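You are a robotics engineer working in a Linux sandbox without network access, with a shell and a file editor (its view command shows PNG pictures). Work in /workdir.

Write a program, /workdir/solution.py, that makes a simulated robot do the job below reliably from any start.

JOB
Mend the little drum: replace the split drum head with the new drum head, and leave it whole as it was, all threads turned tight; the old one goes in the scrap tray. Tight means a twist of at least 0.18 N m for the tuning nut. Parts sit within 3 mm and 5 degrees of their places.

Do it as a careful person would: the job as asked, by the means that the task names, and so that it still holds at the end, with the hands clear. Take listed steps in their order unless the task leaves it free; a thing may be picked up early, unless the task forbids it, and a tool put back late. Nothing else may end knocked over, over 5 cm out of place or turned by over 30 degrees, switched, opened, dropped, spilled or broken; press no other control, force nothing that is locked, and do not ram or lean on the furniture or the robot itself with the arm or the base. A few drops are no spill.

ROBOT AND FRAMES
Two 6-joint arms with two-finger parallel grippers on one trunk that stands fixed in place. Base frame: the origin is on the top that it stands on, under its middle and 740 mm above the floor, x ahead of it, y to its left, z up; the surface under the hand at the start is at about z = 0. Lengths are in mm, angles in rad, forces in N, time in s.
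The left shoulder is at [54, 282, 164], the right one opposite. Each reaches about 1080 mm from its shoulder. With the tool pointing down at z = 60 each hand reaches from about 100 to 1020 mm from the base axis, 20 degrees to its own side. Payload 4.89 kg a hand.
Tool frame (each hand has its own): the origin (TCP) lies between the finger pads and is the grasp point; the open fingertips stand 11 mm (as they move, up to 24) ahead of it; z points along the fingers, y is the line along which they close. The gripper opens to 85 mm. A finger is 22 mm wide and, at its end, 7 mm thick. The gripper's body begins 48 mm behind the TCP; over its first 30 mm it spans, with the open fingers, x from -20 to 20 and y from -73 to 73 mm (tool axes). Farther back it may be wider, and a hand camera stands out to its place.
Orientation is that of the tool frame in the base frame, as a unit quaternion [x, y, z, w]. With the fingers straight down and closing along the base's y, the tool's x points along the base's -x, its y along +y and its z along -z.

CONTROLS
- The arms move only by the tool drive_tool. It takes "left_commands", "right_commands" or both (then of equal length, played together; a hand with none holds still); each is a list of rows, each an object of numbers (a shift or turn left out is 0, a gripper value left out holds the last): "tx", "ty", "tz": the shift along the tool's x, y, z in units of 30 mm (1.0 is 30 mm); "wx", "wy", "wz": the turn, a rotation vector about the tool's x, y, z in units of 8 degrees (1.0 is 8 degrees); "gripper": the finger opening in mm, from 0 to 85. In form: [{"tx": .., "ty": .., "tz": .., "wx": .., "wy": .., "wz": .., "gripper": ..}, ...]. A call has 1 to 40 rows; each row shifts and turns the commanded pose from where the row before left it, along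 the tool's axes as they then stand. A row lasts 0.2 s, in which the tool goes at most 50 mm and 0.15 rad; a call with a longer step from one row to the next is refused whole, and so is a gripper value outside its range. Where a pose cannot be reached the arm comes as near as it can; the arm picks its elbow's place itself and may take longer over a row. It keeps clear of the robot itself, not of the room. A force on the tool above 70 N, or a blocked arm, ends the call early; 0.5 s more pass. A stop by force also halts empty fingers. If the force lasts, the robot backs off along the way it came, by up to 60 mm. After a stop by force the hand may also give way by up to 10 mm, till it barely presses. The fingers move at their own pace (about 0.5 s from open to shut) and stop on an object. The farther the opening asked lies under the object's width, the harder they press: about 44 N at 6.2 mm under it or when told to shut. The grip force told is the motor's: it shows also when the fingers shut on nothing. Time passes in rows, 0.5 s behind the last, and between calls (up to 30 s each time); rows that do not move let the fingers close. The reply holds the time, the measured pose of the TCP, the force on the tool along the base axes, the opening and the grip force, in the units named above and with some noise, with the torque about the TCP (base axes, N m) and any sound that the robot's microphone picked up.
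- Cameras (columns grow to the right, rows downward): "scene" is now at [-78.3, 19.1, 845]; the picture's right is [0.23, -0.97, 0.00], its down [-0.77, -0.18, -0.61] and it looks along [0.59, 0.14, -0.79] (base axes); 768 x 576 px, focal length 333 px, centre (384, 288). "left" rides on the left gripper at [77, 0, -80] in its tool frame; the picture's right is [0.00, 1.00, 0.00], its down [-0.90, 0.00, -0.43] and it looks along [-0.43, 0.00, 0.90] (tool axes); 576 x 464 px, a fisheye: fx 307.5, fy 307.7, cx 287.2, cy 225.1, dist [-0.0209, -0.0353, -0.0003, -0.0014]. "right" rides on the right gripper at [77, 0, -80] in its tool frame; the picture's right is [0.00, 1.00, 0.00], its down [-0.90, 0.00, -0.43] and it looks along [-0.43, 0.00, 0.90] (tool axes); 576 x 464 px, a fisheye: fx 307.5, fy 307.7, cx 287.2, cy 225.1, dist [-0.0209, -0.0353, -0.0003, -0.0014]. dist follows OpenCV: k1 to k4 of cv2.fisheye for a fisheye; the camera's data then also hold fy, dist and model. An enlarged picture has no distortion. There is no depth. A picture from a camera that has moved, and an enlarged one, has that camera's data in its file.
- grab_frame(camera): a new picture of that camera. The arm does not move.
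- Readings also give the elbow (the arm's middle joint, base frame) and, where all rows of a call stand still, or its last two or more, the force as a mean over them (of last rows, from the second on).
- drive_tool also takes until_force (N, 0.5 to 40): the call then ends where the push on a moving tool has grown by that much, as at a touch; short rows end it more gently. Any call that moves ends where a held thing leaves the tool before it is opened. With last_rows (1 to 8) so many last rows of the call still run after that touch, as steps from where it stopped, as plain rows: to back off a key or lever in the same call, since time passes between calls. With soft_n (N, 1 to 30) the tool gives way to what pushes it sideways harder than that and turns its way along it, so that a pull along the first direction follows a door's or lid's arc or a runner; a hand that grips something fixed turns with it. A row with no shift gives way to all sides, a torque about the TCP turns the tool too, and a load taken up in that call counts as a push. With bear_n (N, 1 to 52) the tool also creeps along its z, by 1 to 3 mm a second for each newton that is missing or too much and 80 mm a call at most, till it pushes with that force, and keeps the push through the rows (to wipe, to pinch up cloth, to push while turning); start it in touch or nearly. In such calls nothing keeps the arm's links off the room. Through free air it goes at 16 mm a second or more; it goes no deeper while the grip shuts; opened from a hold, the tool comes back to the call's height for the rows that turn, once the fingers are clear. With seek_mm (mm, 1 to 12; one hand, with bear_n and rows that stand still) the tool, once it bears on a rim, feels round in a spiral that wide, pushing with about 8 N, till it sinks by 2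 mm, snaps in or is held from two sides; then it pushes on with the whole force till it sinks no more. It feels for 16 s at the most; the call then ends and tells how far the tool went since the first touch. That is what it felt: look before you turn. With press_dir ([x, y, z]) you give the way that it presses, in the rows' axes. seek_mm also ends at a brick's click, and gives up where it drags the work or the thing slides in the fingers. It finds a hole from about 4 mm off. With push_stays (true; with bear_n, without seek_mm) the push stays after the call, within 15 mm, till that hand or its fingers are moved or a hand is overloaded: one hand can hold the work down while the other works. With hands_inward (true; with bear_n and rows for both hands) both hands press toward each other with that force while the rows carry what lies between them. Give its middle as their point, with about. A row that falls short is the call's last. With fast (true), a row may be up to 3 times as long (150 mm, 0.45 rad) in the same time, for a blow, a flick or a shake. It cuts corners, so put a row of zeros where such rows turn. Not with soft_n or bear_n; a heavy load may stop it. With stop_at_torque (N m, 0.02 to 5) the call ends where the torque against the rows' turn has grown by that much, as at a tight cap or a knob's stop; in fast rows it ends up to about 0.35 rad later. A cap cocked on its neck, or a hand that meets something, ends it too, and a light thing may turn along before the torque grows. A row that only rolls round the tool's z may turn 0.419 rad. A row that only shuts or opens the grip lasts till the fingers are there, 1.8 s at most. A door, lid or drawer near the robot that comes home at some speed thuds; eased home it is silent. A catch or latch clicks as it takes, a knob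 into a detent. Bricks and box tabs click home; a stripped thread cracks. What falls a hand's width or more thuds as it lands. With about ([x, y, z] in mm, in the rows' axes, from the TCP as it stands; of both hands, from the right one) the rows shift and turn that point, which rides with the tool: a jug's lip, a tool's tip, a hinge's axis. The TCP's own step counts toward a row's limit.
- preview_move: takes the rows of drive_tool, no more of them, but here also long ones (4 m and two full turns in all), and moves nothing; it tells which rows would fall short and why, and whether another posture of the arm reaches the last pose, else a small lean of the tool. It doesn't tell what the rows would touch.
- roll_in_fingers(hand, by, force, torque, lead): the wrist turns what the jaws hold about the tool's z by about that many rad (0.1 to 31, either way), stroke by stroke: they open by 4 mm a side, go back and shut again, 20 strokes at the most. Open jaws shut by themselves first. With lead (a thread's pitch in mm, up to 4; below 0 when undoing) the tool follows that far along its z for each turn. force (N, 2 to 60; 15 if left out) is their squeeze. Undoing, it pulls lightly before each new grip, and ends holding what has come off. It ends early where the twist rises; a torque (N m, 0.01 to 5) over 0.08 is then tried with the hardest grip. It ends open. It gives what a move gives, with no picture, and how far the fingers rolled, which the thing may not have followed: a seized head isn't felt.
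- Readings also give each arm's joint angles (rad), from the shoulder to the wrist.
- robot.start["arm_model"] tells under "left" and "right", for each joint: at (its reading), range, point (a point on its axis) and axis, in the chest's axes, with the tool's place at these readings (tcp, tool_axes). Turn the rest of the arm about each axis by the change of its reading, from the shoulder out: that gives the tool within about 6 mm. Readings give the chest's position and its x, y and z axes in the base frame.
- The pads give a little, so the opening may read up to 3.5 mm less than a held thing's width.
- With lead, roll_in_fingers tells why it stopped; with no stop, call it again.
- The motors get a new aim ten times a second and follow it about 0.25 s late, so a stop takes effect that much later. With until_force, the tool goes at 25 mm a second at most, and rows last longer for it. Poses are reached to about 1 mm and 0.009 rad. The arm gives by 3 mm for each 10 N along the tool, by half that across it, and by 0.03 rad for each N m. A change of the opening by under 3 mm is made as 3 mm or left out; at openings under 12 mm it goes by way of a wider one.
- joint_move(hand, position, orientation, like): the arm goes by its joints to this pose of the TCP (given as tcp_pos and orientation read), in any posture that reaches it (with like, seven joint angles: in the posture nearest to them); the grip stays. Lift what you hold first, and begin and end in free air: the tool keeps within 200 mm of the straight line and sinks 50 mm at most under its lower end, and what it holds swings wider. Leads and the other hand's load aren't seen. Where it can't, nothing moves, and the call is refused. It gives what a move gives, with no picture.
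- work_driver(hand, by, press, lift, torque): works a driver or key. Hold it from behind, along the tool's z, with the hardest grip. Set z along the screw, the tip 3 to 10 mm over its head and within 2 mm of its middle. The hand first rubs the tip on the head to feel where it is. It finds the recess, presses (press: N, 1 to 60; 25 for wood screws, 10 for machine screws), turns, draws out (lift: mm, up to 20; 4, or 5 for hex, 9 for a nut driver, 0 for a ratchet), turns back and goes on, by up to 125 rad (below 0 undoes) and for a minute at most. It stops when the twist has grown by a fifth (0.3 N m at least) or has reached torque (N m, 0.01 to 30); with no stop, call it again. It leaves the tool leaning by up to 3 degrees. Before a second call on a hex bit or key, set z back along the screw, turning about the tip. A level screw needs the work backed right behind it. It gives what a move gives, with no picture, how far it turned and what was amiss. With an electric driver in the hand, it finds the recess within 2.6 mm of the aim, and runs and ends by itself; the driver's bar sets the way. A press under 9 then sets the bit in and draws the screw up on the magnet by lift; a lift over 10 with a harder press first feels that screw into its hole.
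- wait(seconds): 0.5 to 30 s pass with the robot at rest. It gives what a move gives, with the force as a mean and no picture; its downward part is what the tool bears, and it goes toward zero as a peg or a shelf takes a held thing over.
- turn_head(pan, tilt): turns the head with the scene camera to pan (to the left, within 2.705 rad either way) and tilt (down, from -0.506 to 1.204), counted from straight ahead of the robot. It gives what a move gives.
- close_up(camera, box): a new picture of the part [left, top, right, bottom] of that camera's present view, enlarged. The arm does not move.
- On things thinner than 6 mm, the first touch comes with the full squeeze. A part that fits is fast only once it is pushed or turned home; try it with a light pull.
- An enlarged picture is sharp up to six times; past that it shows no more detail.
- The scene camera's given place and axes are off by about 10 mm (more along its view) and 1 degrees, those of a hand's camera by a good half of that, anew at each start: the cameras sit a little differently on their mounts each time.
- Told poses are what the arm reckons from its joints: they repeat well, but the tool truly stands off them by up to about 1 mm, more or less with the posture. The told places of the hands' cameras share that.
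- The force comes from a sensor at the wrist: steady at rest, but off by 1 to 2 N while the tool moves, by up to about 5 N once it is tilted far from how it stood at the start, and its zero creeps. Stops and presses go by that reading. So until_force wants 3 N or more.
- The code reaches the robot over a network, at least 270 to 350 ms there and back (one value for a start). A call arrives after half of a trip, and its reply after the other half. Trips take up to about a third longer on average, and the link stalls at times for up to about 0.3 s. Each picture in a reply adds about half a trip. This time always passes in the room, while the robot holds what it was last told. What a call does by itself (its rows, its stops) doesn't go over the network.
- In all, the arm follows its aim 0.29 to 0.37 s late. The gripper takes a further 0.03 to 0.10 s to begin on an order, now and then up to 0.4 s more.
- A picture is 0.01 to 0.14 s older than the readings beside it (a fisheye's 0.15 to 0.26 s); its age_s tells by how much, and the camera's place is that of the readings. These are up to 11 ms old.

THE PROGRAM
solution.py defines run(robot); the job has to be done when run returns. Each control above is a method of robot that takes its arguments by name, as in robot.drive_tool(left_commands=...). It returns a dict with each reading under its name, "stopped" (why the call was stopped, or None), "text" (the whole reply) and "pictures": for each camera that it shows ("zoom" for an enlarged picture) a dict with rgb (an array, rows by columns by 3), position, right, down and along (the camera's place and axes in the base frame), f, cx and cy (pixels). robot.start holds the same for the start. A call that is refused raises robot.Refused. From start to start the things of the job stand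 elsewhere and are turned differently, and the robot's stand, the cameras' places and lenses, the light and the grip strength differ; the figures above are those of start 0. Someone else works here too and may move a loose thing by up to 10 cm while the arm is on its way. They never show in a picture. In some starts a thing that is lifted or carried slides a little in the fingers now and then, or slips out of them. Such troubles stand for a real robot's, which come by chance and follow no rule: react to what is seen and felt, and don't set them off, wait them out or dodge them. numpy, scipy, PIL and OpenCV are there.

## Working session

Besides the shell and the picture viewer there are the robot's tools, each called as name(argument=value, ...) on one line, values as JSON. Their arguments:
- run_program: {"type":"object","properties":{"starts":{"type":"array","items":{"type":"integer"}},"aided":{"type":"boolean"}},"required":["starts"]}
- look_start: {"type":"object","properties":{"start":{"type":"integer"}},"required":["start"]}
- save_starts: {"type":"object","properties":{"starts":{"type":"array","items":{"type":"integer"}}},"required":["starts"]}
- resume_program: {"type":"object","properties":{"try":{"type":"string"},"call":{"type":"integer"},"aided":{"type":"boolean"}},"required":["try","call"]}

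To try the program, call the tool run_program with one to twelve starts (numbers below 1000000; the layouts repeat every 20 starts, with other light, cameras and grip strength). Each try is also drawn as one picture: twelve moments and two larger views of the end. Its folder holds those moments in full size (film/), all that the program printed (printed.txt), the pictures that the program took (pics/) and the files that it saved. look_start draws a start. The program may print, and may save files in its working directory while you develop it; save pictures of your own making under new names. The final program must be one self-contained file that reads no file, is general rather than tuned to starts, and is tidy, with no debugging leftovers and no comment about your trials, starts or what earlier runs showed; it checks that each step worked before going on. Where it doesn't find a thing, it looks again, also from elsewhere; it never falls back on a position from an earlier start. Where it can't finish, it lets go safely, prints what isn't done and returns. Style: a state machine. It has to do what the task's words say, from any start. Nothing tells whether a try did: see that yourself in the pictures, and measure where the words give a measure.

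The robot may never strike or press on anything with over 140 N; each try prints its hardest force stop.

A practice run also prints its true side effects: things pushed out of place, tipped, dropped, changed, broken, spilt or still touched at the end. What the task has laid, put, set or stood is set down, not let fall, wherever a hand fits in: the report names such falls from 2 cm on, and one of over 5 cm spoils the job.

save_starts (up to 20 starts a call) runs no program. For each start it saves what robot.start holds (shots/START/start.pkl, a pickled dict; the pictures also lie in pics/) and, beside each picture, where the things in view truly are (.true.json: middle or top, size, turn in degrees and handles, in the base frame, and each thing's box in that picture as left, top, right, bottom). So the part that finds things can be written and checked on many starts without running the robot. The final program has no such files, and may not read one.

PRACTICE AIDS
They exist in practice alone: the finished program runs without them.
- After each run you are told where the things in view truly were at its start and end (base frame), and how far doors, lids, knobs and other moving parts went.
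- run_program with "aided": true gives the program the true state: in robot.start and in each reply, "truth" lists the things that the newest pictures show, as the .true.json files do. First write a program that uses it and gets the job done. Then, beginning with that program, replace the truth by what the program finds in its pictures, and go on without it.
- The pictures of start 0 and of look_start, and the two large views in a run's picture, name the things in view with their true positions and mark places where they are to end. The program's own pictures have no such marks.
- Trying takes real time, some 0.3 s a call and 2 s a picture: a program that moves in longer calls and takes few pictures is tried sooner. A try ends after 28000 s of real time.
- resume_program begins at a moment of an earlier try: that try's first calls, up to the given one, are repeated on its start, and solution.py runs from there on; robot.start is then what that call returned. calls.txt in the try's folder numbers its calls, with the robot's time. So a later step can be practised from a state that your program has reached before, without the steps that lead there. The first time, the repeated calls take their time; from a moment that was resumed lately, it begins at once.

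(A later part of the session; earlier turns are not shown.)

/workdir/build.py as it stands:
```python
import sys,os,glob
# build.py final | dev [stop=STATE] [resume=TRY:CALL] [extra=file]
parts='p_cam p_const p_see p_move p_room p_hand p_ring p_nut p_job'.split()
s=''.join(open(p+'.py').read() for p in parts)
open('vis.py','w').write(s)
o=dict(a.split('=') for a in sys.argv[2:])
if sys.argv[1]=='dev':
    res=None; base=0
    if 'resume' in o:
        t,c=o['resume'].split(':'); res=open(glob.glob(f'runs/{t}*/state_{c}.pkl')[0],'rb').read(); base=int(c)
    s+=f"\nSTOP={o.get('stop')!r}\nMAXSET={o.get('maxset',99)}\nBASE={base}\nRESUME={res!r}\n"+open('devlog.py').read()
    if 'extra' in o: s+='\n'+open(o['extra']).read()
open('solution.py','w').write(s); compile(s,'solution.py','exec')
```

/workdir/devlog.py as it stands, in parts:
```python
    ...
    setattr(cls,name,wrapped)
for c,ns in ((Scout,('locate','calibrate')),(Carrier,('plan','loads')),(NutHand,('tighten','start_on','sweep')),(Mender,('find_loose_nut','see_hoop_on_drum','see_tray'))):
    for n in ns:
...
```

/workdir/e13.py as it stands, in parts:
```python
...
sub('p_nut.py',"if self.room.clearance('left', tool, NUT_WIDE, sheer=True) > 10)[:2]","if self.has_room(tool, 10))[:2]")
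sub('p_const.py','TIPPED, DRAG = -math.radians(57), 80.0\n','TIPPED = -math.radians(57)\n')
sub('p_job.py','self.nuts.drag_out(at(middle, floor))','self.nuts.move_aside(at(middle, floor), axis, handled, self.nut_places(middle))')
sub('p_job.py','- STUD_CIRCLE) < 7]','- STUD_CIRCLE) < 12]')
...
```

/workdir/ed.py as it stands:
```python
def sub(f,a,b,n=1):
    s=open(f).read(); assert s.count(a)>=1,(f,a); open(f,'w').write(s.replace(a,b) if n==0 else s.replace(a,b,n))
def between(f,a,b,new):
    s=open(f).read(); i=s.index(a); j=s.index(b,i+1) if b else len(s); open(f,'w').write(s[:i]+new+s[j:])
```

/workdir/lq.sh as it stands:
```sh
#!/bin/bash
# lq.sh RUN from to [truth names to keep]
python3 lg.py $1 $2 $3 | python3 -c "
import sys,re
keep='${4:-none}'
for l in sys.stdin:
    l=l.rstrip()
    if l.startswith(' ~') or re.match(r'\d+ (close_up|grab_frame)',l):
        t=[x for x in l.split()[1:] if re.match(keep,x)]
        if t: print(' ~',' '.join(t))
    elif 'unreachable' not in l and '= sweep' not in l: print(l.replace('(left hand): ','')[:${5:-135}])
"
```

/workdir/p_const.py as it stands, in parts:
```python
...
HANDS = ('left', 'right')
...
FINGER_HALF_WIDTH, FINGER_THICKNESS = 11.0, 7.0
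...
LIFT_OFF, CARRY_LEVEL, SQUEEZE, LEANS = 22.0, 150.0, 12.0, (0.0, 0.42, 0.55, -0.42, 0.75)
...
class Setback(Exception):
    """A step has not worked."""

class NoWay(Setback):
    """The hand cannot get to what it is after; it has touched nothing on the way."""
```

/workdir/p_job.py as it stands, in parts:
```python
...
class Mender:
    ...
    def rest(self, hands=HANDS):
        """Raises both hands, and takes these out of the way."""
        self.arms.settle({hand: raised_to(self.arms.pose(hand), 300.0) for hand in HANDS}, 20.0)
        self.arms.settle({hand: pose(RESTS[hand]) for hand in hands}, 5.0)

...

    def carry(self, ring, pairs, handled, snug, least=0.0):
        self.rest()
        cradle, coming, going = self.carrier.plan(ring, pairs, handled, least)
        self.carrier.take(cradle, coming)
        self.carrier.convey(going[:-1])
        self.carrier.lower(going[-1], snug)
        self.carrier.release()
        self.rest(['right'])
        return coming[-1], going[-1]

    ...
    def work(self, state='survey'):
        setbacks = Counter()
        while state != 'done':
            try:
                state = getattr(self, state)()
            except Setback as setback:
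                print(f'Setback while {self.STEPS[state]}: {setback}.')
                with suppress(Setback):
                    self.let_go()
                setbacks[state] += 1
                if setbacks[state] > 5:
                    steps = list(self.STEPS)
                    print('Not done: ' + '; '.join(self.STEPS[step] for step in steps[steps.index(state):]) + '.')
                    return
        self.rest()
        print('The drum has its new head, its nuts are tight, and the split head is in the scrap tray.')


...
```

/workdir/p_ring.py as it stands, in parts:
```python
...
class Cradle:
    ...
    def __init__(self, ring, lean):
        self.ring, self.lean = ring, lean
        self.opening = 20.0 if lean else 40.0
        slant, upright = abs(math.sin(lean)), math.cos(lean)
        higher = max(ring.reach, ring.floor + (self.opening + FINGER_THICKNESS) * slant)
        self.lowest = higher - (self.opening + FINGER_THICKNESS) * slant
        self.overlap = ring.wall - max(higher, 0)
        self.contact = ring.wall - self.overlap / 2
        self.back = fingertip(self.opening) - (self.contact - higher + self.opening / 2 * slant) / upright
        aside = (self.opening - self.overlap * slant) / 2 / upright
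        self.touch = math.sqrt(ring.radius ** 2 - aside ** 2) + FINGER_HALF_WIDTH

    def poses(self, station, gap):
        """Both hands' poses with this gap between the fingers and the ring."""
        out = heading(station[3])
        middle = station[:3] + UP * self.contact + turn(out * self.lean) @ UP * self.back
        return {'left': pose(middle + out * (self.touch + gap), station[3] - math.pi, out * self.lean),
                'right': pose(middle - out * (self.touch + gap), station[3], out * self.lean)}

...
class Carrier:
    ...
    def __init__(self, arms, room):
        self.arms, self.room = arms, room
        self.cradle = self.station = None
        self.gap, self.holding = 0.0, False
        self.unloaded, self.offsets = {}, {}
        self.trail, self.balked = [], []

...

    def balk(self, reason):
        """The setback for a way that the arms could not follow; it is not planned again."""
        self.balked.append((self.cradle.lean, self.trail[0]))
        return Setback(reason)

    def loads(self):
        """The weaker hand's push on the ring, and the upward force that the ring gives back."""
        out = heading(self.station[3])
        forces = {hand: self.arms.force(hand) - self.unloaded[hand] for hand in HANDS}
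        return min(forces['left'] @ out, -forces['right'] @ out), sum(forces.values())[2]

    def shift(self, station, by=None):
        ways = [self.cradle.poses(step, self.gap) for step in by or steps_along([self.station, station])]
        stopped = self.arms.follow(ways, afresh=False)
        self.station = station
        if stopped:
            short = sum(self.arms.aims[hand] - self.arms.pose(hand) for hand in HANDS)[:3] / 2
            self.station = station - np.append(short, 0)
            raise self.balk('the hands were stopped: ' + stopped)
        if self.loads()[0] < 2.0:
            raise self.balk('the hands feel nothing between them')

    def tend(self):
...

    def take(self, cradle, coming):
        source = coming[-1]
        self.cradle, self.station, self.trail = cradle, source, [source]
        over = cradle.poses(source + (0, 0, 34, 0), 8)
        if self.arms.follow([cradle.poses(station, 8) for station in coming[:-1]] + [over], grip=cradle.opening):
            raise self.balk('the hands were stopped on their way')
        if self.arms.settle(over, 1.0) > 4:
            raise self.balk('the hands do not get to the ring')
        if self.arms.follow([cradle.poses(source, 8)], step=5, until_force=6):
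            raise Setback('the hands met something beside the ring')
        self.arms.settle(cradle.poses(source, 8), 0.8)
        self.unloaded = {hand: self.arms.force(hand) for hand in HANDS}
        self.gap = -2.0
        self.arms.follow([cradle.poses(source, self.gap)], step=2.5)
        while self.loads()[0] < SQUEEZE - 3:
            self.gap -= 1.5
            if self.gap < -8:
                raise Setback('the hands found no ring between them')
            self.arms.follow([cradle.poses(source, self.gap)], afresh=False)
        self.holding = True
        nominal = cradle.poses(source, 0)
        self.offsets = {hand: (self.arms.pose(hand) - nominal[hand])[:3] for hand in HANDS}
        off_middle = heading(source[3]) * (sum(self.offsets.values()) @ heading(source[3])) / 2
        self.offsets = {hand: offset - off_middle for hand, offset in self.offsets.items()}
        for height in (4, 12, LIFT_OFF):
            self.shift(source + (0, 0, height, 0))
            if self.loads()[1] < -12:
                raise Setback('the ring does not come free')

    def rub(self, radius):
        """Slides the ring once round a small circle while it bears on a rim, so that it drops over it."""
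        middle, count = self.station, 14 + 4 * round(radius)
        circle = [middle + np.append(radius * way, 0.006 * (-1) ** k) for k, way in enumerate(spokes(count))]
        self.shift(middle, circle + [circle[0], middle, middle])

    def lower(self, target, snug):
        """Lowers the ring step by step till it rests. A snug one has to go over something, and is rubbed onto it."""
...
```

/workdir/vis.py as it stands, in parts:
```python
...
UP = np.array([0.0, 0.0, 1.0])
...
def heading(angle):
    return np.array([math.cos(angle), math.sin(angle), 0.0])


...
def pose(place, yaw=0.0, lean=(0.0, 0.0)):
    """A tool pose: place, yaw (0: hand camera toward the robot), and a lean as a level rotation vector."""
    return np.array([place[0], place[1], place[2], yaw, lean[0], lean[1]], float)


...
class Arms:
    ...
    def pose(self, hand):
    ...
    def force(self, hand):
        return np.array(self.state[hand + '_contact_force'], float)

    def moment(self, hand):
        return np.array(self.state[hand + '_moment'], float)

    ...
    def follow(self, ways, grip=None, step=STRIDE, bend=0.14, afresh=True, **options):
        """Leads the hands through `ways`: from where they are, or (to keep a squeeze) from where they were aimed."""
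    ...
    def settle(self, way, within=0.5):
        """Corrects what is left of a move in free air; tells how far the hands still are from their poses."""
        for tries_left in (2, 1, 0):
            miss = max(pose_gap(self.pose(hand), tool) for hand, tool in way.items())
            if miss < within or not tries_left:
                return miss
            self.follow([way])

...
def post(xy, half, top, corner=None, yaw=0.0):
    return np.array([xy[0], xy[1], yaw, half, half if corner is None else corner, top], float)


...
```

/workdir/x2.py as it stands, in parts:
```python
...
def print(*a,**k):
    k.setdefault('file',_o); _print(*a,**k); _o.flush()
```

```bash
cd /workdir && ./lq.sh 038_start108 295 380 'drum.?hoo' 200 | cut -c1-210
```

```text
295 rest>settle r 421.3 -559.5 361.1 0.00 F 0.3 0.3 -0.6 M -0.06 0.04 0.01 w 20.1
##### seat_head 295
297 hover>travel l 231.3 110.9 297.7 -0.01 F 0.2 1.2 0.3 M -0.16 0.02 -0.03 w 85.2
 = locate [([195.63, 110.74, 95.78]), (0.45), '']
##### hoop_on 298
332 hover>travel l 315.6 -362.0 220.5 -1.09 F 0.6 0.5 0.5 M -0.03 0.08 -0.03 w 85.2
 = locate [([ 367.78, -458.84, 21.06]), (0.01), '']
335 hover>travel l 232.1 110.7 297.6 0.00 F 0.1 0.1 0.9 M 0.02 0.00 -0.02 w 85.2
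 = locate [([195.28, 110.97, 95.69]), (0.45), '']
337 rest>settle c 410.5 -114.9 360.7 dz1.4 d890.1 sq -0 -0 side -0 1 up 0.0 -0.6 Mo 0.11 Ms 0.04 -0.01
 = plan [0.0, [([ 367.78, -458.84, 150. , 1.58]), ([ 367.78, -458.84, 0. , 1.58])], [([ 367.78, -458.84, 150. , 1.58]), ([400. , 60. , 150. , 2.02]), ([195.28, 110.97, 150. , 2.02]), ([195.28, 110.97,
340 carry>take c 367.5 -458.9 61.9 dz0.7 d207.1 sq 0 0 side 1 0 up 0.5 -1.2 Mo 0.06 Ms -0.03 0.06
341 take>settle c 367.9 -458.7 60.0 dz0.5 d208.6 sq -0 -1 side 0 0 up 0.4 -1.0 Mo 0.05 Ms 0.05 -0.08
342 carry>take c 367.0 -459.1 27.1 dz-0.1 d209.2 sq 0 1 side 1 1 up 0.2 -1.5 Mo 0.26 Ms 0.00 0.12
343 take>settle c 367.9 -458.4 26.4 dz0.9 d208.7 sq 0 0 side 0 1 up 0.0 -1.1 Mo 0.13 Ms -0.01 0.01
344 take>settle c 368.1 -459.2 27.0 dz-0.3 d208.5 sq 0 0 side 0 0 up 0.6 -1.4 Mo 0.09 Ms -0.01 0.08
 ~ drumhoo[378,-459,10]y-90t0
345 carry>take c 368.1 -458.8 26.6 dz-0.9 d193.9 sq 11 10 side -1 0 up 2.5 -0.2 Mo 0.11 Ms 0.12 -0.09
 ~ drumhoo[378,-458,12]y-90t1
346 take>shift c 367.5 -458.6 29.6 dz-1.8 d193.9 sq 9 9 side 0 1 up -0.9 -2.2 Mo 0.12 Ms 0.11 -0.19
 ~ drumhoo[378,-458,19]y-90t4
347 take>shift c 367.9 -458.4 37.5 dz-2.5 d194.1 sq 10 10 side 0 1 up -0.7 -3.9 Mo 0.15 Ms 0.17 -0.23
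 ~ drumhoo[378,-458,26]y-90t9
348 take>shift c 368.1 -458.6 47.7 dz-2.0 d193.9 sq 10 10 side 1 1 up -1.2 -2.5 Mo 0.25 Ms 0.16 -0.18
 ~ drumhoo[366,-458,130]y-89t57
349 convey>shift c 366.9 -458.1 175.2 dz-2.1 d193.4 sq 9 9 side -0 1 up -0.8 -2.8 Mo 0.08 Ms 0.19 -0.19
 ~ drumhoo[368,-459,131]y-89t57
350 tend>shift c 368.6 -459.4 176.6 dz0.1 d193.1 sq 11 10 side 0 1 up -1.4 -2.7 Mo 0.14 Ms 0.23 -0.21
 ~ drumhoo[376,-330,131]y-82t58
351 convey>shift c 376.6 -329.8 177.0 dz-0.8 d192.9 sq 10 10 side 0 0 up -1.0 -2.2 Mo 0.03 Ms 0.22 -0.15
 ~ drumhoo[375,-329,131]y-83t58
352 tend>shift c 376.0 -329.2 176.4 dz-0.2 d193.1 sq 8 8 side 0 1 up -1.5 -2.6 Mo 0.03 Ms 0.27 -0.24
 ~ drumhoo[382,-199,130]y-77t58
353 convey>shift c 383.5 -199.4 176.5 dz0.2 d193.4 sq 9 9 side 0 1 up -0.4 -3.1 Mo 0.05 Ms 0.18 -0.16
 ~ drumhoo[383,-200,131]y-77t58
354 tend>shift c 384.6 -199.6 176.6 dz-1.1 d193.5 sq 9 9 side -0 1 up -0.7 -2.7 Mo 0.01 Ms 0.24 -0.19
 ~ drumhoo[391,-70,131]y-70t58
355 convey>shift c 392.4 -69.8 176.6 dz-1.1 d192.8 sq 9 9 side 0 0 up -0.8 -2.8 Mo -0.01 Ms 0.18 -0.21
 ~ drumhoo[391,-70,130]y-71t58
356 tend>shift c 392.3 -69.4 176.6 dz-0.5 d193.1 sq 9 9 side 0 1 up -1.3 -2.6 Mo 0.12 Ms 0.25 -0.20
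 ~ drumhoo[399,59,131]y-64t59
357 convey>shift c 400.7 59.8 176.9 dz0.1 d193.2 sq 8 9 side 0 0 up -1.3 -2.7 Mo -0.03 Ms 0.26 -0.17
 ~ drumhoo[399,59,130]y-64t59
358 tend>shift c 400.6 60.1 176.6 dz-1.0 d193.0 sq 8 9 side 0 0 up -1.5 -3.1 Mo -0.03 Ms 0.31 -0.14
 ~ drumhoo[300,85,132]y-65t53
359 convey>shift c 298.4 85.0 176.0 dz-1.0 d192.5 sq 7 11 side 2 0 up -1.1 -1.4 Mo 0.18 Ms 0.26 -0.18
 ~ drumhoo[299,86,132]y-65t53
360 tend>shift c 297.6 85.3 176.5 dz-1.0 d192.6 sq 9 12 side 2 0 up -1.2 -1.8 Mo 0.18 Ms 0.21 -0.20
 ~ drumhoo[205,116,145]y-65t24
361 convey>shift c 195.2 111.0 176.3 dz-1.0 d191.7 sq 12 12 side 1 0 up -0.7 -2.1 Mo 0.04 Ms 0.25 -0.21
 ~ drumhoo[205,115,145]y-66t24
362 tend>shift c 195.2 111.2 176.6 dz-0.4 d192.1 sq 8 8 side 0 1 up -0.8 -2.0 Mo 0.05 Ms 0.23 -0.12
 ~ drumhoo[207,117,125]y-65t11
363 lower>shift c 195.4 111.4 152.6 dz-1.8 d192.4 sq 7 8 side 2 -0 up -0.2 -0.4 Mo -0.14 Ms 0.21 -0.15
 ~ drumhoo[208,117,124]y-65t10
364 tend>shift c 195.6 111.6 151.4 dz0.3 d192.2 sq 7 8 side 2 1 up 0.1 -0.5 Mo -0.23 Ms 0.21 -0.07
 ~ drumhoo[208,117,122]y-65t9
365 lower>shift c 195.9 111.1 149.1 dz-0.4 d192.1 sq 9 9 side 2 1 up 0.3 1.0 Mo -0.18 Ms 0.17 -0.21
 ~ drumhoo[209,117,121]y-65t8
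366 lower>shift c 196.2 111.2 147.9 dz-3.4 d191.9 sq 12 9 side 2 1 up 2.8 8.4 Mo -0.26 Ms 0.22 -0.19
 ~ drumhoo[211,117,120]y-66t10
367 rub>shift c 196.9 111.1 147.0 dz-2.8 d191.6 sq 6 9 side 5 3 up -0.2 6.1 Mo -0.04 Ms 0.08 -0.06
 ~ drumhoo[212,118,119]y-67t11
368 rub>shift c 196.5 111.2 146.0 dz-2.2 d191.8 sq 5 7 side 3 3 up -1.4 3.8 Mo -0.07 Ms 0.09 -0.20
 ~ drumhoo[211,118,118]y-67t10
369 lower>shift c 196.4 111.5 145.2 dz-3.9 d191.9 sq 8 9 side 0 -1 up 2.7 11.3 Mo -0.23 Ms 0.15 -0.13
 ~ drumhoo[211,118,110]y-68t16
370 rub>shift c 195.6 110.8 142.1 dz1.3 d191.3 sq 5 5 side 2 -0 up -0.8 -2.6 Mo 0.09 Ms 0.11 -0.07
 ~ drumhoo[212,118,108]y-67t12
371 lower>shift c 195.6 110.7 138.9 dz1.0 d191.3 sq 4 4 side 1 -0 up -0.3 -2.3 Mo 0.03 Ms 0.10 -0.07
 ~ drumhoo[213,118,106]y-67t9
372 lower>shift c 195.7 110.9 136.1 dz1.0 d191.4 sq 4 4 side 1 -0 up -0.3 -1.6 Mo 0.02 Ms 0.16 -0.08
 ~ drumhoo[213,118,106]y-67t7
373 lower>shift c 195.5 110.8 134.4 dz-0.1 d190.7 sq 5 7 side 1 -2 up 3.0 2.5 Mo 0.08 Ms 0.09 -0.11
 ~ drumhoo[213,118,105]y-67t9
374 rub>shift c 196.0 111.1 133.4 dz0.2 d191.3 sq 4 6 side 3 1 up -1.3 -0.9 Mo 0.22 Ms 0.12 -0.06
 ~ drumhoo[213,118,105]y-67t8
375 lower>shift c 196.3 111.0 132.2 dz0.3 d191.2 sq 7 6 side 1 -1 up 4.8 4.1 Mo -0.02 Ms 0.13 -0.05
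 ~ drumhoo[213,117,105]y-69t9
376 rub>shift c 196.5 111.2 131.7 dz0.5 d191.4 sq 5 7 side 3 3 up 3.4 1.7 Mo 0.01 Ms 0.09 -0.01
377 rub>shift c 196.2 111.0 131.6 dz0.8 d191.3 sq 5 8 side 3 1 up 3.6 2.5 Mo 0.17 Ms 0.12 -0.03
!!!!! setback the ring does not go down to its place
```

```bash
cd /workdir && cat > t21.py <<'E'
import re,glob,numpy as np,math
np.set_printoptions(suppress=True,precision=2,linewidth=200)
def parse(l):
    hs=re.findall(r'([lr]) \[([^\]]*)\] F=\[([^\]]*)\] M=\[([^\]]*)\] w=([\d.]+)',l)
    if len(hs)!=2: return None
    return [np.array(h[1].split(),float) for h in hs],[np.array(h[2].split(','),float) for h in hs],[np.array(h[3].split(','),float) for h in hs],float(hs[0][4])
for f in sorted(glob.glob('runs/03[018]_*/log.txt')):
    state=None; ls=open(f).read().split('\n'); pre=[]; post=[]; tilt=[]
    out=[]
    for i,l in enumerate(ls):
        if l.startswith('#####'): state=l.split()[1]
        p=parse(l)
        if not p: continue
        tag=l.split()[2]
        o=(p[0][0]-p[0][1])[:3]; o[2]=0; o/=np.linalg.norm(o)
        sq=min(p[1][0]@o,-p[1][1]@o)
        if tag.endswith(('carry>take','take>settle')) and sq<2.5: pre.append(p); post=[]
        elif tag.endswith(('take>shift',)) or (tag.endswith('carry>take') and sq>=2.5):
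            post.append(p+(sq,))
            if sum(1 for q in post)>=4 and tag.endswith('take>shift') and not ls[i+1].split()[2:3]==[tag] and not (ls[i+1].startswith('   ~') and ls[i+2].split()[2:3]==[tag]):
                m0=np.mean([[q[2][0][2],q[2][1][2]] for q in pre[-3:]],0)
                m=np.array([[q[2][0][2],q[2][1][2]] for q in post[-3:]])-m0
                s=np.mean([q[4] for q in post[-3:]])
                out.append(f"{state[:6]} w{p[3]:.0f} {m.mean(0)*1000/s} ".replace('  ',' '))
                pre=[]
    print(f.split('/')[1],' | '.join(out))
E
python3 t21.py; grep -E "^(32[0-9]|330) " runs/038_start105/log.txt | cut -c1-260
```

```text
030_start40 hoop_o w41 [1.05 6.31]  | old_he w40 [-10.35 10.7 ]  | new_he w20 [-10.86  3.55]  | hoop_o w40 [-2.7  5.07] 
030_start41 hoop_o w40 [0.21 7.7 ]  | old_he w40 [3.03 3.28]  | new_he w20 [-13.16 -5.54]  | hoop_o w40 [6.59 9.22] 
030_start42 hoop_o w41 [ 6.86 -0.9 ]  | old_he w40 [ 7.75 -4.12]  | new_he w40 [-9.21 7.51]  | hoop_o w40 [ 9.77 -2.17] 
030_start43 hoop_o w40 [-2.38 2.38]  | old_he w40 [ 3.82 -1.27]  | new_he w20 [-1.04 8.69]  | hoop_o w40 [ 13.48 -11.72] 
030_start47 hoop_o w40 [ 5.06 -17.2 ]  | old_he w40 [-6.11 -4.88]  | new_he w40 [3.31 3.31]  | hoop_o w40 [-5.31 1.18] 
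030_start49 hoop_o w40 [18.68 1.87]  | old_he w40 [3.93 0.71]  | new_he w41 [ 7.01 -10.27]  | hoop_o w40 [-0.33 6.91] 
030_start51 hoop_o w41 [-1.37 -6.85]  | old_he w40 [-3.92 -7.53]  | new_he w40 [-4.01 -1.85]  | hoop_o w40 [ 11.95 -15.1 ] 
030_start52 
030_start54 hoop_o w40 [19.82 -1.68]  | old_he w40 [-4.06 16.26]  | new_he w40 [ 6.57 15.22]  | hoop_o w40 [8.39 8.39] 
030_start55 hoop_o w41 [ 4.91 -6.54]  | old_he w40 [-4.59 -1.22]  | new_he w20 [-2.15 9.3 ]  | hoop_o w40 [-3.89 2.34] 
030_start57 hoop_o w40 [-0.89 -3.87]  | old_he w41 [-9.94 -0. ]  | new_he w40 [13.39 5.21]  | hoop_o w41 [ 8.39 -8.7 ] 
030_start59 hoop_o w41 [-6.44 -2.34]  | old_he w40 [-6.58 7.67]  | new_he w20 [-2.89 11.57]  | hoop_o w40 [-9.83 -3.49] 
031_start0 
031_start10 
031_start12 
031_start14 
031_start16 
031_start19 
031_start2 
031_start3 
031_start5 
031_start6 
031_start8 
031_start9 
038_start105 hoop_o w40 [-12.74 -2.32]  | old_he w40 [-4.17 1.16]  | new_he w40 [ 1.89 17.04]  | hoop_o w40 [-20.54 19.94] 
038_start108 hoop_o w40 [-16.15 -10.38]  | old_he w41 [-3.95 -2.64]  | new_he w20 [-3.09 4.21]  | hoop_o w40 [-21.65 18.16] 
321 t=598.3 hoop_on>carry>take n=18 l [ 353.5  -355.4    61.1    -1.56] F=[0.0, -0.2, 0.0] M=[0.01, -0.01, 0.01] w=40.9 | r [ 351.6  -563.5    61.5     1.58] F=[0.6, 0.5, 0.1] M=[-0.09, 0.07, 0.02] w=40.0  
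322 t=599.5 carry>take>settle n=1 l [ 351.9  -354.8    59.8    -1.56] F=[0.7, 0.4, 0.0] M=[-0.05, 0.09, 0.01] w=40.9 | r [ 353.9  -564.1    60.5     1.58] F=[0.4, -0.1, 0.0] M=[0.01, 0.03, 0.01] w=40.0  
323 t=600.7 carry>take>settle n=1 l [ 352.4  -355.8    60.5    -1.57] F=[0.9, 0.5, -0.6] M=[-0.07, 0.13, 0.0] w=40.9 | r [ 354.   -564.1    60.4     1.58] F=[0.5, -0.2, -0.3] M=[0.01, 0.05, 0.0] w=40.0  
324 t=603.1 hoop_on>carry>take n=7 l [ 351.4  -355.2    26.8    -1.56] F=[0.6, 0.1, 0.3] M=[0.0, 0.08, 0.0] w=40.9 | r [ 354.   -564.1    27.2     1.59] F=[0.6, -0.1, 0.3] M=[0.01, 0.08, -0.01] w=40.0  
325 t=604.3 carry>take>settle n=1 l [ 351.4  -355.2    26.9    -1.56] F=[0.6, 0.1, 0.3] M=[-0.02, 0.09, 0.01] w=40.9 | r [ 353.4  -564.     26.2     1.58] F=[1.0, 0.1, 0.1] M=[-0.03, 0.15, 0.01] w=40.0  
326 t=606.3 hoop_on>carry>take n=5 l [ 352.   -363.2    26.9    -1.57] F=[-0.1, 7.2, 1.4] M=[0.09, 0.12, -0.15] w=40.9 | r [ 353.7  -555.9    27.1     1.58] F=[0.5, -7.7, -1.7] M=[-0.03, 0.01, 0.14] w=40.0  
327 t=607.5 hoop_on>carry>take n=1 l [ 352.1  -363.3    27.     -1.57] F=[-0.3, 10.4, 1.9] M=[0.1, 0.06, -0.22] w=40.9 | r [ 354.5  -556.     27.4     1.58] F=[0.2, -10.6, -1.8] M=[-0.11, 0.0, 0.2] w=40.0  
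328 t=608.7 carry>take>shift n=1 l [ 351.7  -363.2    29.2    -1.57] F=[-0.3, 12.1, -0.5] M=[0.07, 0.02, -0.26] w=40.9 | r [ 354.3  -556.1    30.8     1.58] F=[0.7, -12.4, -2.3] M=[-0.17, 0.03, 0.25] w=40.0  
329 t=609.9 carry>take>shift n=1 l [ 352.3  -363.2    36.8    -1.57] F=[-0.3, 10.0, -1.7] M=[0.1, -0.01, -0.23] w=40.3 | r [ 354.   -555.9    39.4     1.58] F=[0.5, -10.1, -2.4] M=[-0.2, 0.01, 0.2] w=40.0  
330 t=611.0 carry>take>shift n=1 l [ 351.5  -362.8    46.6    -1.57] F=[-0.1, 11.0, -1.5] M=[0.2, 0.0, -0.18] w=40.3 | r [ 354.2  -555.6    49.      1.58] F=[0.1, -11.0, -1.9] M=[-0.26, 0.0, 0.21] w=40.0  
```

```bash
cd /workdir && cat ed.py && cat > e14.py <<'E'
from ed import *
sub('p_ring.py','''        aside = (self.opening - self.overlap * slant) / 2 / upright
        self.touch = math.sqrt(ring.radius ** 2 - aside ** 2) + FINGER_HALF_WIDTH
''','''        self.spread = (self.opening - self.overlap * slant) / 2 / upright
        self.touch = math.sqrt(ring.radius ** 2 - self.spread ** 2) + FINGER_HALF_WIDTH
''')
sub('p_ring.py','''        self.unloaded, self.offsets = {}, {}
''','''        self.unloaded, self.untwisted, self.offsets = {}, {}, {}
''')
sub('p_ring.py','''    def shift(self, station, by=None):
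''','''    def skew(self):
        """Where the ring bears: 0 on all four fingers alike, 1 or -1 on those of one side alone, where it can swing."""
        side = np.cross(heading(self.station[3]), UP)
        twists = {hand: 1000 * (self.arms.moment(hand)[2] - self.untwisted[hand]) for hand in HANDS}
        tcp_aside = (self.cradle.poses(self.station, 0)['left'] - pose(self.station))[:3] @ side
        return (tcp_aside + (twists['left'] - twists['right']) / 2 / self.loads()[0]) / self.cradle.spread

    def shift(self, station, by=None):
''')
sub('p_ring.py','''            raise self.balk('the hands feel nothing between them')
''','''            raise Slip('the hands feel nothing between them')
''')
between('p_ring.py','''    def take(self, cradle, coming):
''','''    def rub(self, radius):
''','''    def close(self):
        """Brings the hands together till they squeeze the ring."""
        self.gap = -2.0
        self.arms.follow([self.cradle.poses(self.station, self.gap)], step=2.5)
        while self.loads()[0] < SQUEEZE - 3:
            self.gap -= 1.5
            if self.gap < -8:
                raise Setback('the hands found no ring between them')
            self.arms.follow([self.cradle.poses(self.station, self.gap)], afresh=False)

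    def centre(self):
        """Closes on the ring, and again a little to one side for as long as the fingers bear unevenly."""
        for _ in range(8):
            self.close()
            skew = self.skew()
            if abs(skew) < 0.6:
                return
            self.arms.follow([self.cradle.poses(self.station, 3)], step=2.5, afresh=False)
            self.station = self.station + np.append(np.cross(heading(self.station[3]), UP) * 1.5 * skew, 0)
            self.arms.settle(self.cradle.poses(self.station, 3))
        raise self.balk('the ring does not lie evenly between the fingers')

    def take(self, cradle, coming):
        source = coming[-1]
        self.cradle, self.station, self.trail = cradle, source, [source]
        over = cradle.poses(source + (0, 0, 34, 0), 8)
        if self.arms.follow([cradle.poses(station, 8) for station in coming[:-1]] + [over], grip=cradle.opening):
            raise self.balk('the hands were stopped on their way')
        if self.arms.settle(over, 1.0) > 4:
            raise self.balk('the hands do not get to the ring')
        if self.arms.follow([cradle.poses(source, 8)], step=5, until_force=6):
            raise Setback('the hands met something beside the ring')
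        self.arms.settle(cradle.poses(source, 8), 0.8)
        self.unloaded = {hand: self.arms.force(hand) for hand in HANDS}
        self.untwisted = {hand: self.arms.moment(hand)[2] for hand in HANDS}
        self.holding = True
        self.centre()
        source = self.trail[0] = self.station
        nominal = cradle.poses(source, 0)
        self.offsets = {hand: (self.arms.pose(hand) - nominal[hand])[:3] for hand in HANDS}
        off_middle = heading(source[3]) * (sum(self.offsets.values()) @ heading(source[3])) / 2
        self.offsets = {hand: offset - off_middle for hand, offset in self.offsets.items()}
        for height in (4, 12, LIFT_OFF):
            self.shift(source + (0, 0, height, 0))
            if self.loads()[1] < -12:
                raise Setback('the ring does not come free')
        if abs(self.skew()) > 0.95:
            raise Setback('the ring swings between the fingers')

''')
sub('p_const.py','''class NoWay(Setback):''','''class Slip(Setback):
    """The hands have lost the ring that they carried."""


class NoWay(Setback):''')
E
cat p_nut.py; cat runs/037_start10[129]/printed.txt
```

```text
def sub(f,a,b,n=1):
    s=open(f).read(); assert s.count(a)>=1,(f,a); open(f,'w').write(s.replace(a,b) if n==0 else s.replace(a,b,n))
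def between(f,a,b,new):
    s=open(f).read(); i=s.index(a); j=s.index(b,i+1) if b else len(s); open(f,'w').write(s[:i]+new+s[j:])


# ---------------------------------------------------------------- handling the tuning nuts

def nearest_yaws(yaw=0.0, count=12):
    """Yaws all round, the nearest to this one first."""
    return [yaw + k * 2 * math.pi / count for k in sorted(range(1 - count // 2, count // 2 + 1), key=abs)]


def wrist_yaw(place, yaw):
    """The same direction as `yaw`, counted so that the left wrist is within its range at this place."""
    middle = arm_heading('left', place)
    return middle + np.clip(wrap(yaw - middle), -WRIST_RANGE - 0.1, WRIST_RANGE + 0.1)


def finger_grip(tips, yaw, pitch, width, cant=0.0):
    """The pose in which the fingertips, shut on this width, end at this point."""
    tool = pitched(tips, wrist_yaw(tips, yaw), pitch, cant)
    return tool - pose(tool_axes(tool)[:, 2] * fingertip(width))


def barrel_grips(end):
    """Grips on the barrel of a nut that stands on its head, pitched so that tipping the hand lays it down."""
    return [finger_grip(end - UP * 12, yaw, TIPPED + math.radians(85), 2 * BARREL_RADIUS) for yaw in nearest_yaws()]


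def head_grip(end, axis):
    """The grip on the head of a lying nut, pitched so that tipping the hand stands it up."""
    yaw, pitch = math.atan2(-axis[1], -axis[0]), TIPPED + math.acos(axis[2])
    head = end + axis * (NUT_LENGTH - 5)
    return finger_grip(head + tool_axes(pitched(head, yaw, pitch))[:, 2] * 6, yaw, pitch, 2 * NUT_RADIUS)


def resting_height(axis):
    """Height of the barrel's end when a nut with this axis touches the table."""
    rims = ((0.0, BARREL_RADIUS), (NUT_BARREL, NUT_RADIUS), (NUT_LENGTH, NUT_RADIUS))
    return max(radius * math.hypot(axis[0], axis[1]) - along * axis[2] for along, radius in rims)


class NutHand:
    """What the left hand does with a nut."""

    def __init__(self, scout):
        self.scout, self.arms, self.room = scout, scout.arms, scout.room
        self.carrying, self.origin = False, None
        self.last_seen, self.balked = np.array(WORK_AREA), []

    def has_nut(self):
        return 22.0 < self.arms.width('left') < 29.0

    def has_room(self, tool, least):
        return self.room.clearance('left', tool, NUT_WIDE, sheer=True) > least

    def come_down(self, tools, opening, handled=(), above=24.0):
        """Takes the first of these poses that is clear, and feels down to it from above with the jaws open."""
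        clear = [(self.room.clearance('left', tool, opening, handled), tool) for tool in tools]
        tools = [tool for gap, tool in sorted(clear, key=lambda pair: -min(pair[0], 8.0)) if gap > -4]
        over, tool = self.scout.travel([[tool + lift(above), tool] for tool in tools], opening)
        self.arms.settle({'left': over})
        if self.arms.move('left', tool, step=5, until_force=5):
            self.balked.append(tool)
            raise Setback('the fingers met something on their way to the nut')
        return tool

    def untried(self, tools):
        """These poses without those in which the hand has met something."""
        return [tool for tool in tools if all(pose_gap(tool, tried) > 6 for tried in self.balked)]

    def leave(self, height=45.0):
        if self.carrying:
            self.carrying, self.last_seen = False, self.arms.pose('left')[:2]
        self.arms.grip('left', NUT_WIDE)
        self.arms.move('left', self.arms.pose('left') + lift(height))

    def sweep(self, stud):
        """The yaws between which the hand makes its strokes over this stud."""
        yaws = arm_heading('left', stud) + np.linspace(-WRIST_RANGE, WRIST_RANGE, 29)
        tools = [pose(at(stud, NUT_TOP + OVER_NUT), yaw) for yaw in yaws]
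        labels, count = ndimage.label([self.room.clearance('left', tool, NUT_LOOSE, ['drum']) > 3 for tool in tools])
        free = yaws[labels == np.bincount(labels)[1:].argmax() + 1] if count else yaws[:1]
        if free[-1] - free[0] < 1.4:
            raise Setback('the hand has no room to turn at the nut')
        spare = max(free[-1] - free[0] - STROKE, 0) / 2
        return free[0] + spare, free[-1] - spare

    def regrip(self, stud, height, yaw):
        """Opens the jaws round the nut and rolls them to this yaw; gives the rows that centre and shut them again."""
        self.arms.drive({'left': [{'gripper': NUT_LOOSE}] + roll_rows(self.arms.pose('left')[3] - yaw)})
        return [row_between(self.arms.pose('left'), pose(at(stud, height), yaw)), {}, {'gripper': NUT_SHUT}]

    @staticmethod
    def screw_rows(angle):
        """Rows that turn the nut (above 0: in) and follow its thread."""
        return roll_rows(angle / 2) + [{'tz': float(angle / 2 / math.pi * PITCH / 30)}] + roll_rows(angle / 2)

    def pulls_off(self):
        """Pulls lightly; a nut that is on its thread holds, and the hand goes back."""
        before = self.arms.pose('left')
        self.arms.move('left', before + lift(6), step=2, until_force=3.5)
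        if self.arms.pose('left')[2] > before[2] + 3:
            return True
        self.arms.move('left', before + lift(0.3))
        return False

    def draw_off(self, stud):
        """Lifts a nut that is off its thread clear of the stud, twisting it where it binds."""
        yaw = self.arms.pose('left')[3]
        inward = math.copysign(0.4, arm_heading('left', stud) - yaw)
        for k in range(4):
            above = pose(at(stud, NUT_TOP + OVER_NUT + 24), yaw + k * inward)
            if not self.arms.move('left', above, step=2, until_force=5):
                return
        self.carrying = False
        raise Setback('the nut binds on its stud')

    def unscrew(self, stud):
        """Ends with the nut in the hand, above its stud."""
        low, high = self.sweep(stud)
        height, turned, self.last_seen = NUT_TOP + OVER_NUT, 0.0, stud[:2]
        self.come_down([pose(at(stud, height), low)], NUT_LOOSE + 5, ['drum'])
        self.arms.grip('left', NUT_SHUT)
        while self.has_nut() and turned < 75:
            rows = self.regrip(stud, height, low) if turned else []
            stopped = self.arms.drive({'left': rows + self.screw_rows(low - high)})
            if stopped:
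                raise Setback('the hand was stopped at the nut: ' + stopped)
            turned += high - low
            height += (high - low) / 2 / math.pi * PITCH
            if turned > 39 and self.has_nut() and self.pulls_off():
                self.draw_off(self.arms.pose('left'))
                self.carrying, self.origin = True, None
                return
        raise Setback('the nut does not come off in the fingers')

    def start_on(self, stud):
        """Puts the held nut on this stud and turns it till its thread has caught; gives the turn and the place."""
        low, high = self.sweep(stud)
        over = pose(at(stud, NUT_TOP + OVER_NUT + 22), high)
        self.scout.travel([[over]])
        for _ in range(3):
            if not self.has_nut():
                raise Setback('the nut has slipped out of the fingers')
            self.arms.settle({'left': over})
            if not self.arms.move('left', over + lift(-22), step=2, until_force=10):
                raise Setback('the nut found no stud')
            if self.arms.pose('left')[2] > NUT_TOP + OVER_NUT + 9.5:
                self.arms.do('drive_tool', left_commands=[{}] * 3, bear_n=5, seek_mm=5)
            self.arms.drive({'left': self.screw_rows(high - low)}, stop_at_torque=0.2)
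            tool = self.arms.pose('left')
            if self.has_nut() and not self.pulls_off():
                self.carrying = False
                return high - tool[3], tool[:3]
            self.draw_off(tool)
            self.arms.drive({'left': roll_rows(self.arms.pose('left')[3] - high)})
        raise Setback('the nut does not catch its thread')

    def run_down(self, stud, angle):
        """Turns the nut that the hand is on further in, by this angle or till it bears."""
        low, high = self.sweep(stud)
        while angle > 0.5:
            stroke = min(angle, high - low)
            height = NUT_TOP + OVER_NUT + 0.7 + angle / 2 / math.pi * PITCH
            self.arms.drive({'left': self.regrip(stud, height, low + stroke)})
            if not self.has_nut():
                raise Setback('the fingers have lost the nut on its stud')
            if self.arms.drive({'left': self.screw_rows(stroke)}, stop_at_torque=0.12):
                break
            angle -= stroke

    def tighten(self, stud):
        """Turns the nut by one stroke at the most; gives the twist that it then takes, and how far it went."""
        low, high = self.sweep(stud)
        self.come_down([pose(at(stud, NUT_TOP + OVER_NUT + 0.5), high)], NUT_LOOSE + 5, ['drum'])
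        unloaded = self.arms.moment('left')[2]
        self.arms.grip('left', NUT_SHUT - 3)
        if not self.has_nut():
            raise Setback('the fingers find no nut to tighten')
        twist = 0.0
        if self.arms.drive({'left': roll_rows(high - low - 0.7, 0.15)}, stop_at_torque=0.15):
            last = max(low, self.arms.pose('left')[3] - 1.7)
            for _ in range(int((self.arms.pose('left')[3] - last) / 0.08)):
                self.arms.drive({'left': roll_rows(0.08)})
                twist = max(twist, self.arms.moment('left')[2] - unloaded)
                if twist >= TIGHT:
                    break
        turned = high - self.arms.pose('left')[3]
        self.leave()
        return twist, turned

    def set_down(self, places):
        """Stands the held nut upright at the first of these places that the hand can get to; gives the place."""
        tools = [pose(at(place, NUT_LENGTH + OVER_NUT), yaw) for place in places for yaw in nearest_yaws(count=4)]
        return self.put(tool for tool in tools if self.has_room(tool, 10))[:2]

    def put(self, tools):
        """Lowers the held nut toward the first of these poses that can be had, till it touches, and lets go."""
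        _, tool = self.scout.travel([tool + lift(14), tool] for tool in tools)
        if self.arms.width('left') < 11 or not self.arms.move('left', tool + lift(-16), step=3, until_force=3.5):
            self.leave()
            raise Setback('the nut has slipped out of the fingers')
        self.leave()
        return tool

    def pick(self, end, axis, handled):
        """Takes an upright nut by its head, and lifts it."""
        top = end + axis * (NUT_LENGTH + OVER_NUT)
        self.come_down(self.untried(pose(top, wrist_yaw(top, yaw)) for yaw in nearest_yaws()), NUT_WIDE, handled)
        self.arms.grip('left', NUT_SHUT)
        if not self.has_nut():
            raise Setback('the fingers closed on no nut')
        self.carrying, self.origin = True, None

    def take(self, tools, opening, thickness, handled):
        """Shuts the jaws on something this thick or more, in one of these poses; gives the pose."""
        self.come_down(self.untried(tools), opening, handled, above=34.0)
        self.arms.grip('left', thickness - 6.5)
        if self.arms.width('left') < thickness - 3.5:
            raise Setback('the fingers closed on no nut')
        self.carrying, self.origin = True, self.arms.pose('left')
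        return self.origin

    def tip_over(self, end, axis, handled, places):
        """Brings a nut a step nearer to upright: from its head onto its side, or from its side onto its barrel."""
        if axis[2] < -0.9:
            tool = self.take(barrel_grips(end), NUT_LOOSE + 5, 2 * BARREL_RADIUS, handled)
        else:
            tool = self.take([head_grip(end, axis)], NUT_LOOSE + 5, 2 * NUT_RADIUS, handled)
        held, along = (end - tool[:3]) @ tool_axes(tool), axis @ tool_axes(tool)
        self.arms.move('left', tool + lift(60))

        def endings():
            for place, aside in itertools.product(places, (1.6, -1.6, 2.1, -2.1, 2.6, -2.6, 1.2, -1.2, 0.5, -0.5)):
                final = pitched(np.zeros(3), arm_heading('left', place) + aside, TIPPED)
                way = tool_axes(final) @ along
                rest = at(place - way * NUT_BARREL, resting_height(way))
                final[:3] = rest - tool_axes(final) @ held
                if self.has_room(final, 2) and (way[2] > 0.9 or self.has_room(head_grip(rest, way), 8)):
                    yield final

        tool = self.put(endings())
        self.last_seen = (tool[:3] + tool_axes(tool) @ (held + along * NUT_BARREL))[:2]

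    def move_aside(self, place, axis, handled, places):
        """Takes a nut that is in a tight spot by any grip that is clear, and puts it down as it was in the open."""
        along, depth = math.atan2(axis[1], axis[0]), 14.0 if abs(axis[2]) > 0.9 else 7.0
        yaws = sorted(nearest_yaws(along, 16), key=lambda yaw: abs(math.sin(2 * (yaw - along))))
        grips = []
        for cant, pitch, yaw in itertools.product((0.0, 0.3, -0.3), (0.0, 0.3, 0.55, -0.4, -0.8), yaws):
            corner = FINGER_HALF_WIDTH * abs(math.sin(pitch)) + (NUT_WIDE / 2 + 5) * abs(math.sin(cant))
            tips = place + heading(yaw) * 10 * pitch + UP * max(depth, corner)
            grips.append(finger_grip(tips, yaw, pitch, 2 * NUT_RADIUS, cant))
        tool = self.take(grips, NUT_LOOSE + 7, 2 * BARREL_RADIUS, handled)
        out = max((tool + pose(15 * way + 2 * UP) for way in spokes(16)),
                  key=lambda one: self.room.clearance('left', one, NUT_LOOSE))
        self.arms.move('left', out, out + lift(40), step=8, until_force=12)
        pitch, cant = (tool[4:] @ way[:2] for way in (np.cross(heading(tool[3]), UP), heading(tool[3])))
        ends = [pitched(at(spot, tool[2] - place[2]), wrist_yaw(spot, yaw), pitch, cant)
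                for spot in places for yaw in nearest_yaws(tool[3], 6)]
        self.put(one for one in ends if self.has_room(one, 2))
Setback while taking the tuning nuts off: the left hand was stopped on its way: stopped in row 5 (left hand): the held thing left the tool; the commanded pose is now the measured one.
Setback while putting the tuning nuts back: the left hand was stopped on its way: stopped in row 12 (left hand): the held thing left the tool; the commanded pose is now the measured one.
Setback while putting the tuning nuts back: the nut has slipped out of the fingers.
Setback while putting the tuning nuts back: the fingers met something on their way to the nut.
Setback while putting the tuning nuts back: a tuning nut does not stay upright.
Setback while putting the tuning nuts back: the left hand was stopped on its way: stopped in row 4 (left hand): the held thing left the tool; the commanded pose is now the measured one.
The drum has its new head, its nuts are tight, and the split head is in the scrap tray.
Setback while putting the tuning nuts back: the fingers closed on no nut.
The drum has its new head, its nuts are tight, and the split head is in the scrap tray.
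Setback while putting the tuning nuts back: the left hand was stopped on its way: stopped in row 10 (left hand): the held thing left the tool; the commanded pose is now the measured one.
The drum has its new head, its nuts are tight, and the split head is in the scrap tray.
```

```bash
cd /workdir && python3 e14.py && cat > e15.py <<'E'
from ed import *
sub('p_ring.py','''        self.holding = True
        self.centre()
        source = self.trail[0] = self.station
''','''        self.centre()
        self.holding, source = True, self.station
''')
sub('p_ring.py','''    def balk(self, reason):
        """The setback for a way that the arms could not follow; it is not planned again."""
        self.balked.append((self.cradle.lean, self.trail[0]))
        return Setback(reason)
''','''    def balk(self, reason, kind=Setback):
        """The setback for a way that the arms could not follow; it is not planned again."""
        self.balked.append((self.cradle.lean, self.trail[0]))
        return kind(reason)
''')
sub('p_ring.py',"raise Slip('the hands feel nothing between them')","raise self.balk('the hands feel nothing between them', Slip)")
sub('p_ring.py','''        self.holding, source = True, self.station
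''','''        source = self.trail[0] = self.station
        self.holding = True
''')
sub('p_job.py','''    def carry(self, ring, pairs, handled, snug, least=0.0):
        self.rest()
''','''    def carry(self, ring, pairs, handled, snug, least=0.0):
        """A ring that slips as it is lowered lies at its place; the look that follows tells how it sits."""
        self.rest()
''')
sub('p_job.py','''        self.carrier.lower(going[-1], snug)
''','''        with suppress(Slip):
            self.carrier.lower(going[-1], snug)
''')
sub('p_job.py','setbacks[state] > 5','setbacks[state] > 10')
sub('devlog.py',"(Carrier,('plan','loads'))","(Carrier,('plan','loads','skew'))")
E
python3 e15.py && ls runs/038_start105/*.pkl runs/038_start108/*.pkl && python3 build.py dev stop=nuts_on maxset=2 resume=038_start105:279
```

```text
runs/038_start105/state_1.pkl
runs/038_start105/state_107.pkl
runs/038_start105/state_140.pkl
runs/038_start105/state_143.pkl
runs/038_start105/state_189.pkl
runs/038_start105/state_232.pkl
runs/038_start105/state_235.pkl
runs/038_start105/state_276.pkl
runs/038_start105/state_279.pkl
runs/038_start105/state_43.pkl
runs/038_start105/state_76.pkl
runs/038_start108/state_1.pkl
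runs/038_start108/state_109.pkl
runs/038_start108/state_142.pkl
runs/038_start108/state_145.pkl
runs/038_start108/state_190.pkl
runs/038_start108/state_233.pkl
runs/038_start108/state_236.pkl
runs/038_start108/state_295.pkl
runs/038_start108/state_298.pkl
runs/038_start108/state_43.pkl
runs/038_start108/state_76.pkl
```

resume_program(try="038_start105", call=279, aided=true)

```text
start 105: the program ran to its end; ended at 671 s after 89 calls; force stops 0; side effects: none; picture: runs/039_start105/film.png
truly, at the start (base frame, mm): drum shell middle [362.0, 99.0, 58.0], turned -60.0 degrees; new drum head middle [375.0, 398.0, 37.0], turned -178.0 degrees; drum hoop middle [363.0, 100.0, 106.0], turned -60.0 degrees; tuning nut middle [442.0, 146.0, 113.0], turned -60.0 degrees; tuning nut middle [260.0, 145.0, 113.0], turned -60.0 degrees; tuning nut middle [352.0, -12.0, 113.0], turned -60.0 degrees; split drum head middle [351.0, 93.0, 95.0], turned -60.0 degrees; scrap top [350.0, -180.0, 4.0], turned -90.0 degrees; drum leaflet middle [632.0, -16.0, 133.0], turned -94.0 degrees; stock box middle [710.0, 500.0, 28.0], turned -89.0 degrees; scrap tray middle [350.0, -180.0, 15.0], turned -90.0 degrees
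truly, at the end (base frame, mm): drum shell middle [362.0, 99.0, 58.0], turned -58.0 degrees; new drum head middle [352.0, 93.0, 95.0], turned 155.0 degrees; drum hoop middle [363.0, 101.0, 106.0], turned -58.0 degrees; tuning nut middle [579.0, 340.0, 14.0], turned 68.0 degrees; tuning nut middle [520.0, 580.0, 14.0], turned 67.0 degrees; tuning nut middle [339.0, 640.0, 14.0], turned 113.0 degrees; split drum head middle [353.0, -182.0, 11.0], turned 15.0 degrees; scrap top [353.0, -182.0, 4.0], turned -90.0 degrees; drum leaflet middle [632.0, -16.0, 133.0], turned -94.0 degrees; scrap tray middle [353.0, -182.0, 15.0], turned -90.0 degrees; round block middle [375.0, 398.0, 21.0], turned -178.0 degrees; single sleeve middle [638.0, -401.0, 10.0], turned -89.0 degrees; single sleeve middle [643.0, -397.0, 6.0], turned -89.0 degrees; single sleeve middle [644.0, -404.0, 2.0], turned -93.0 degrees
```

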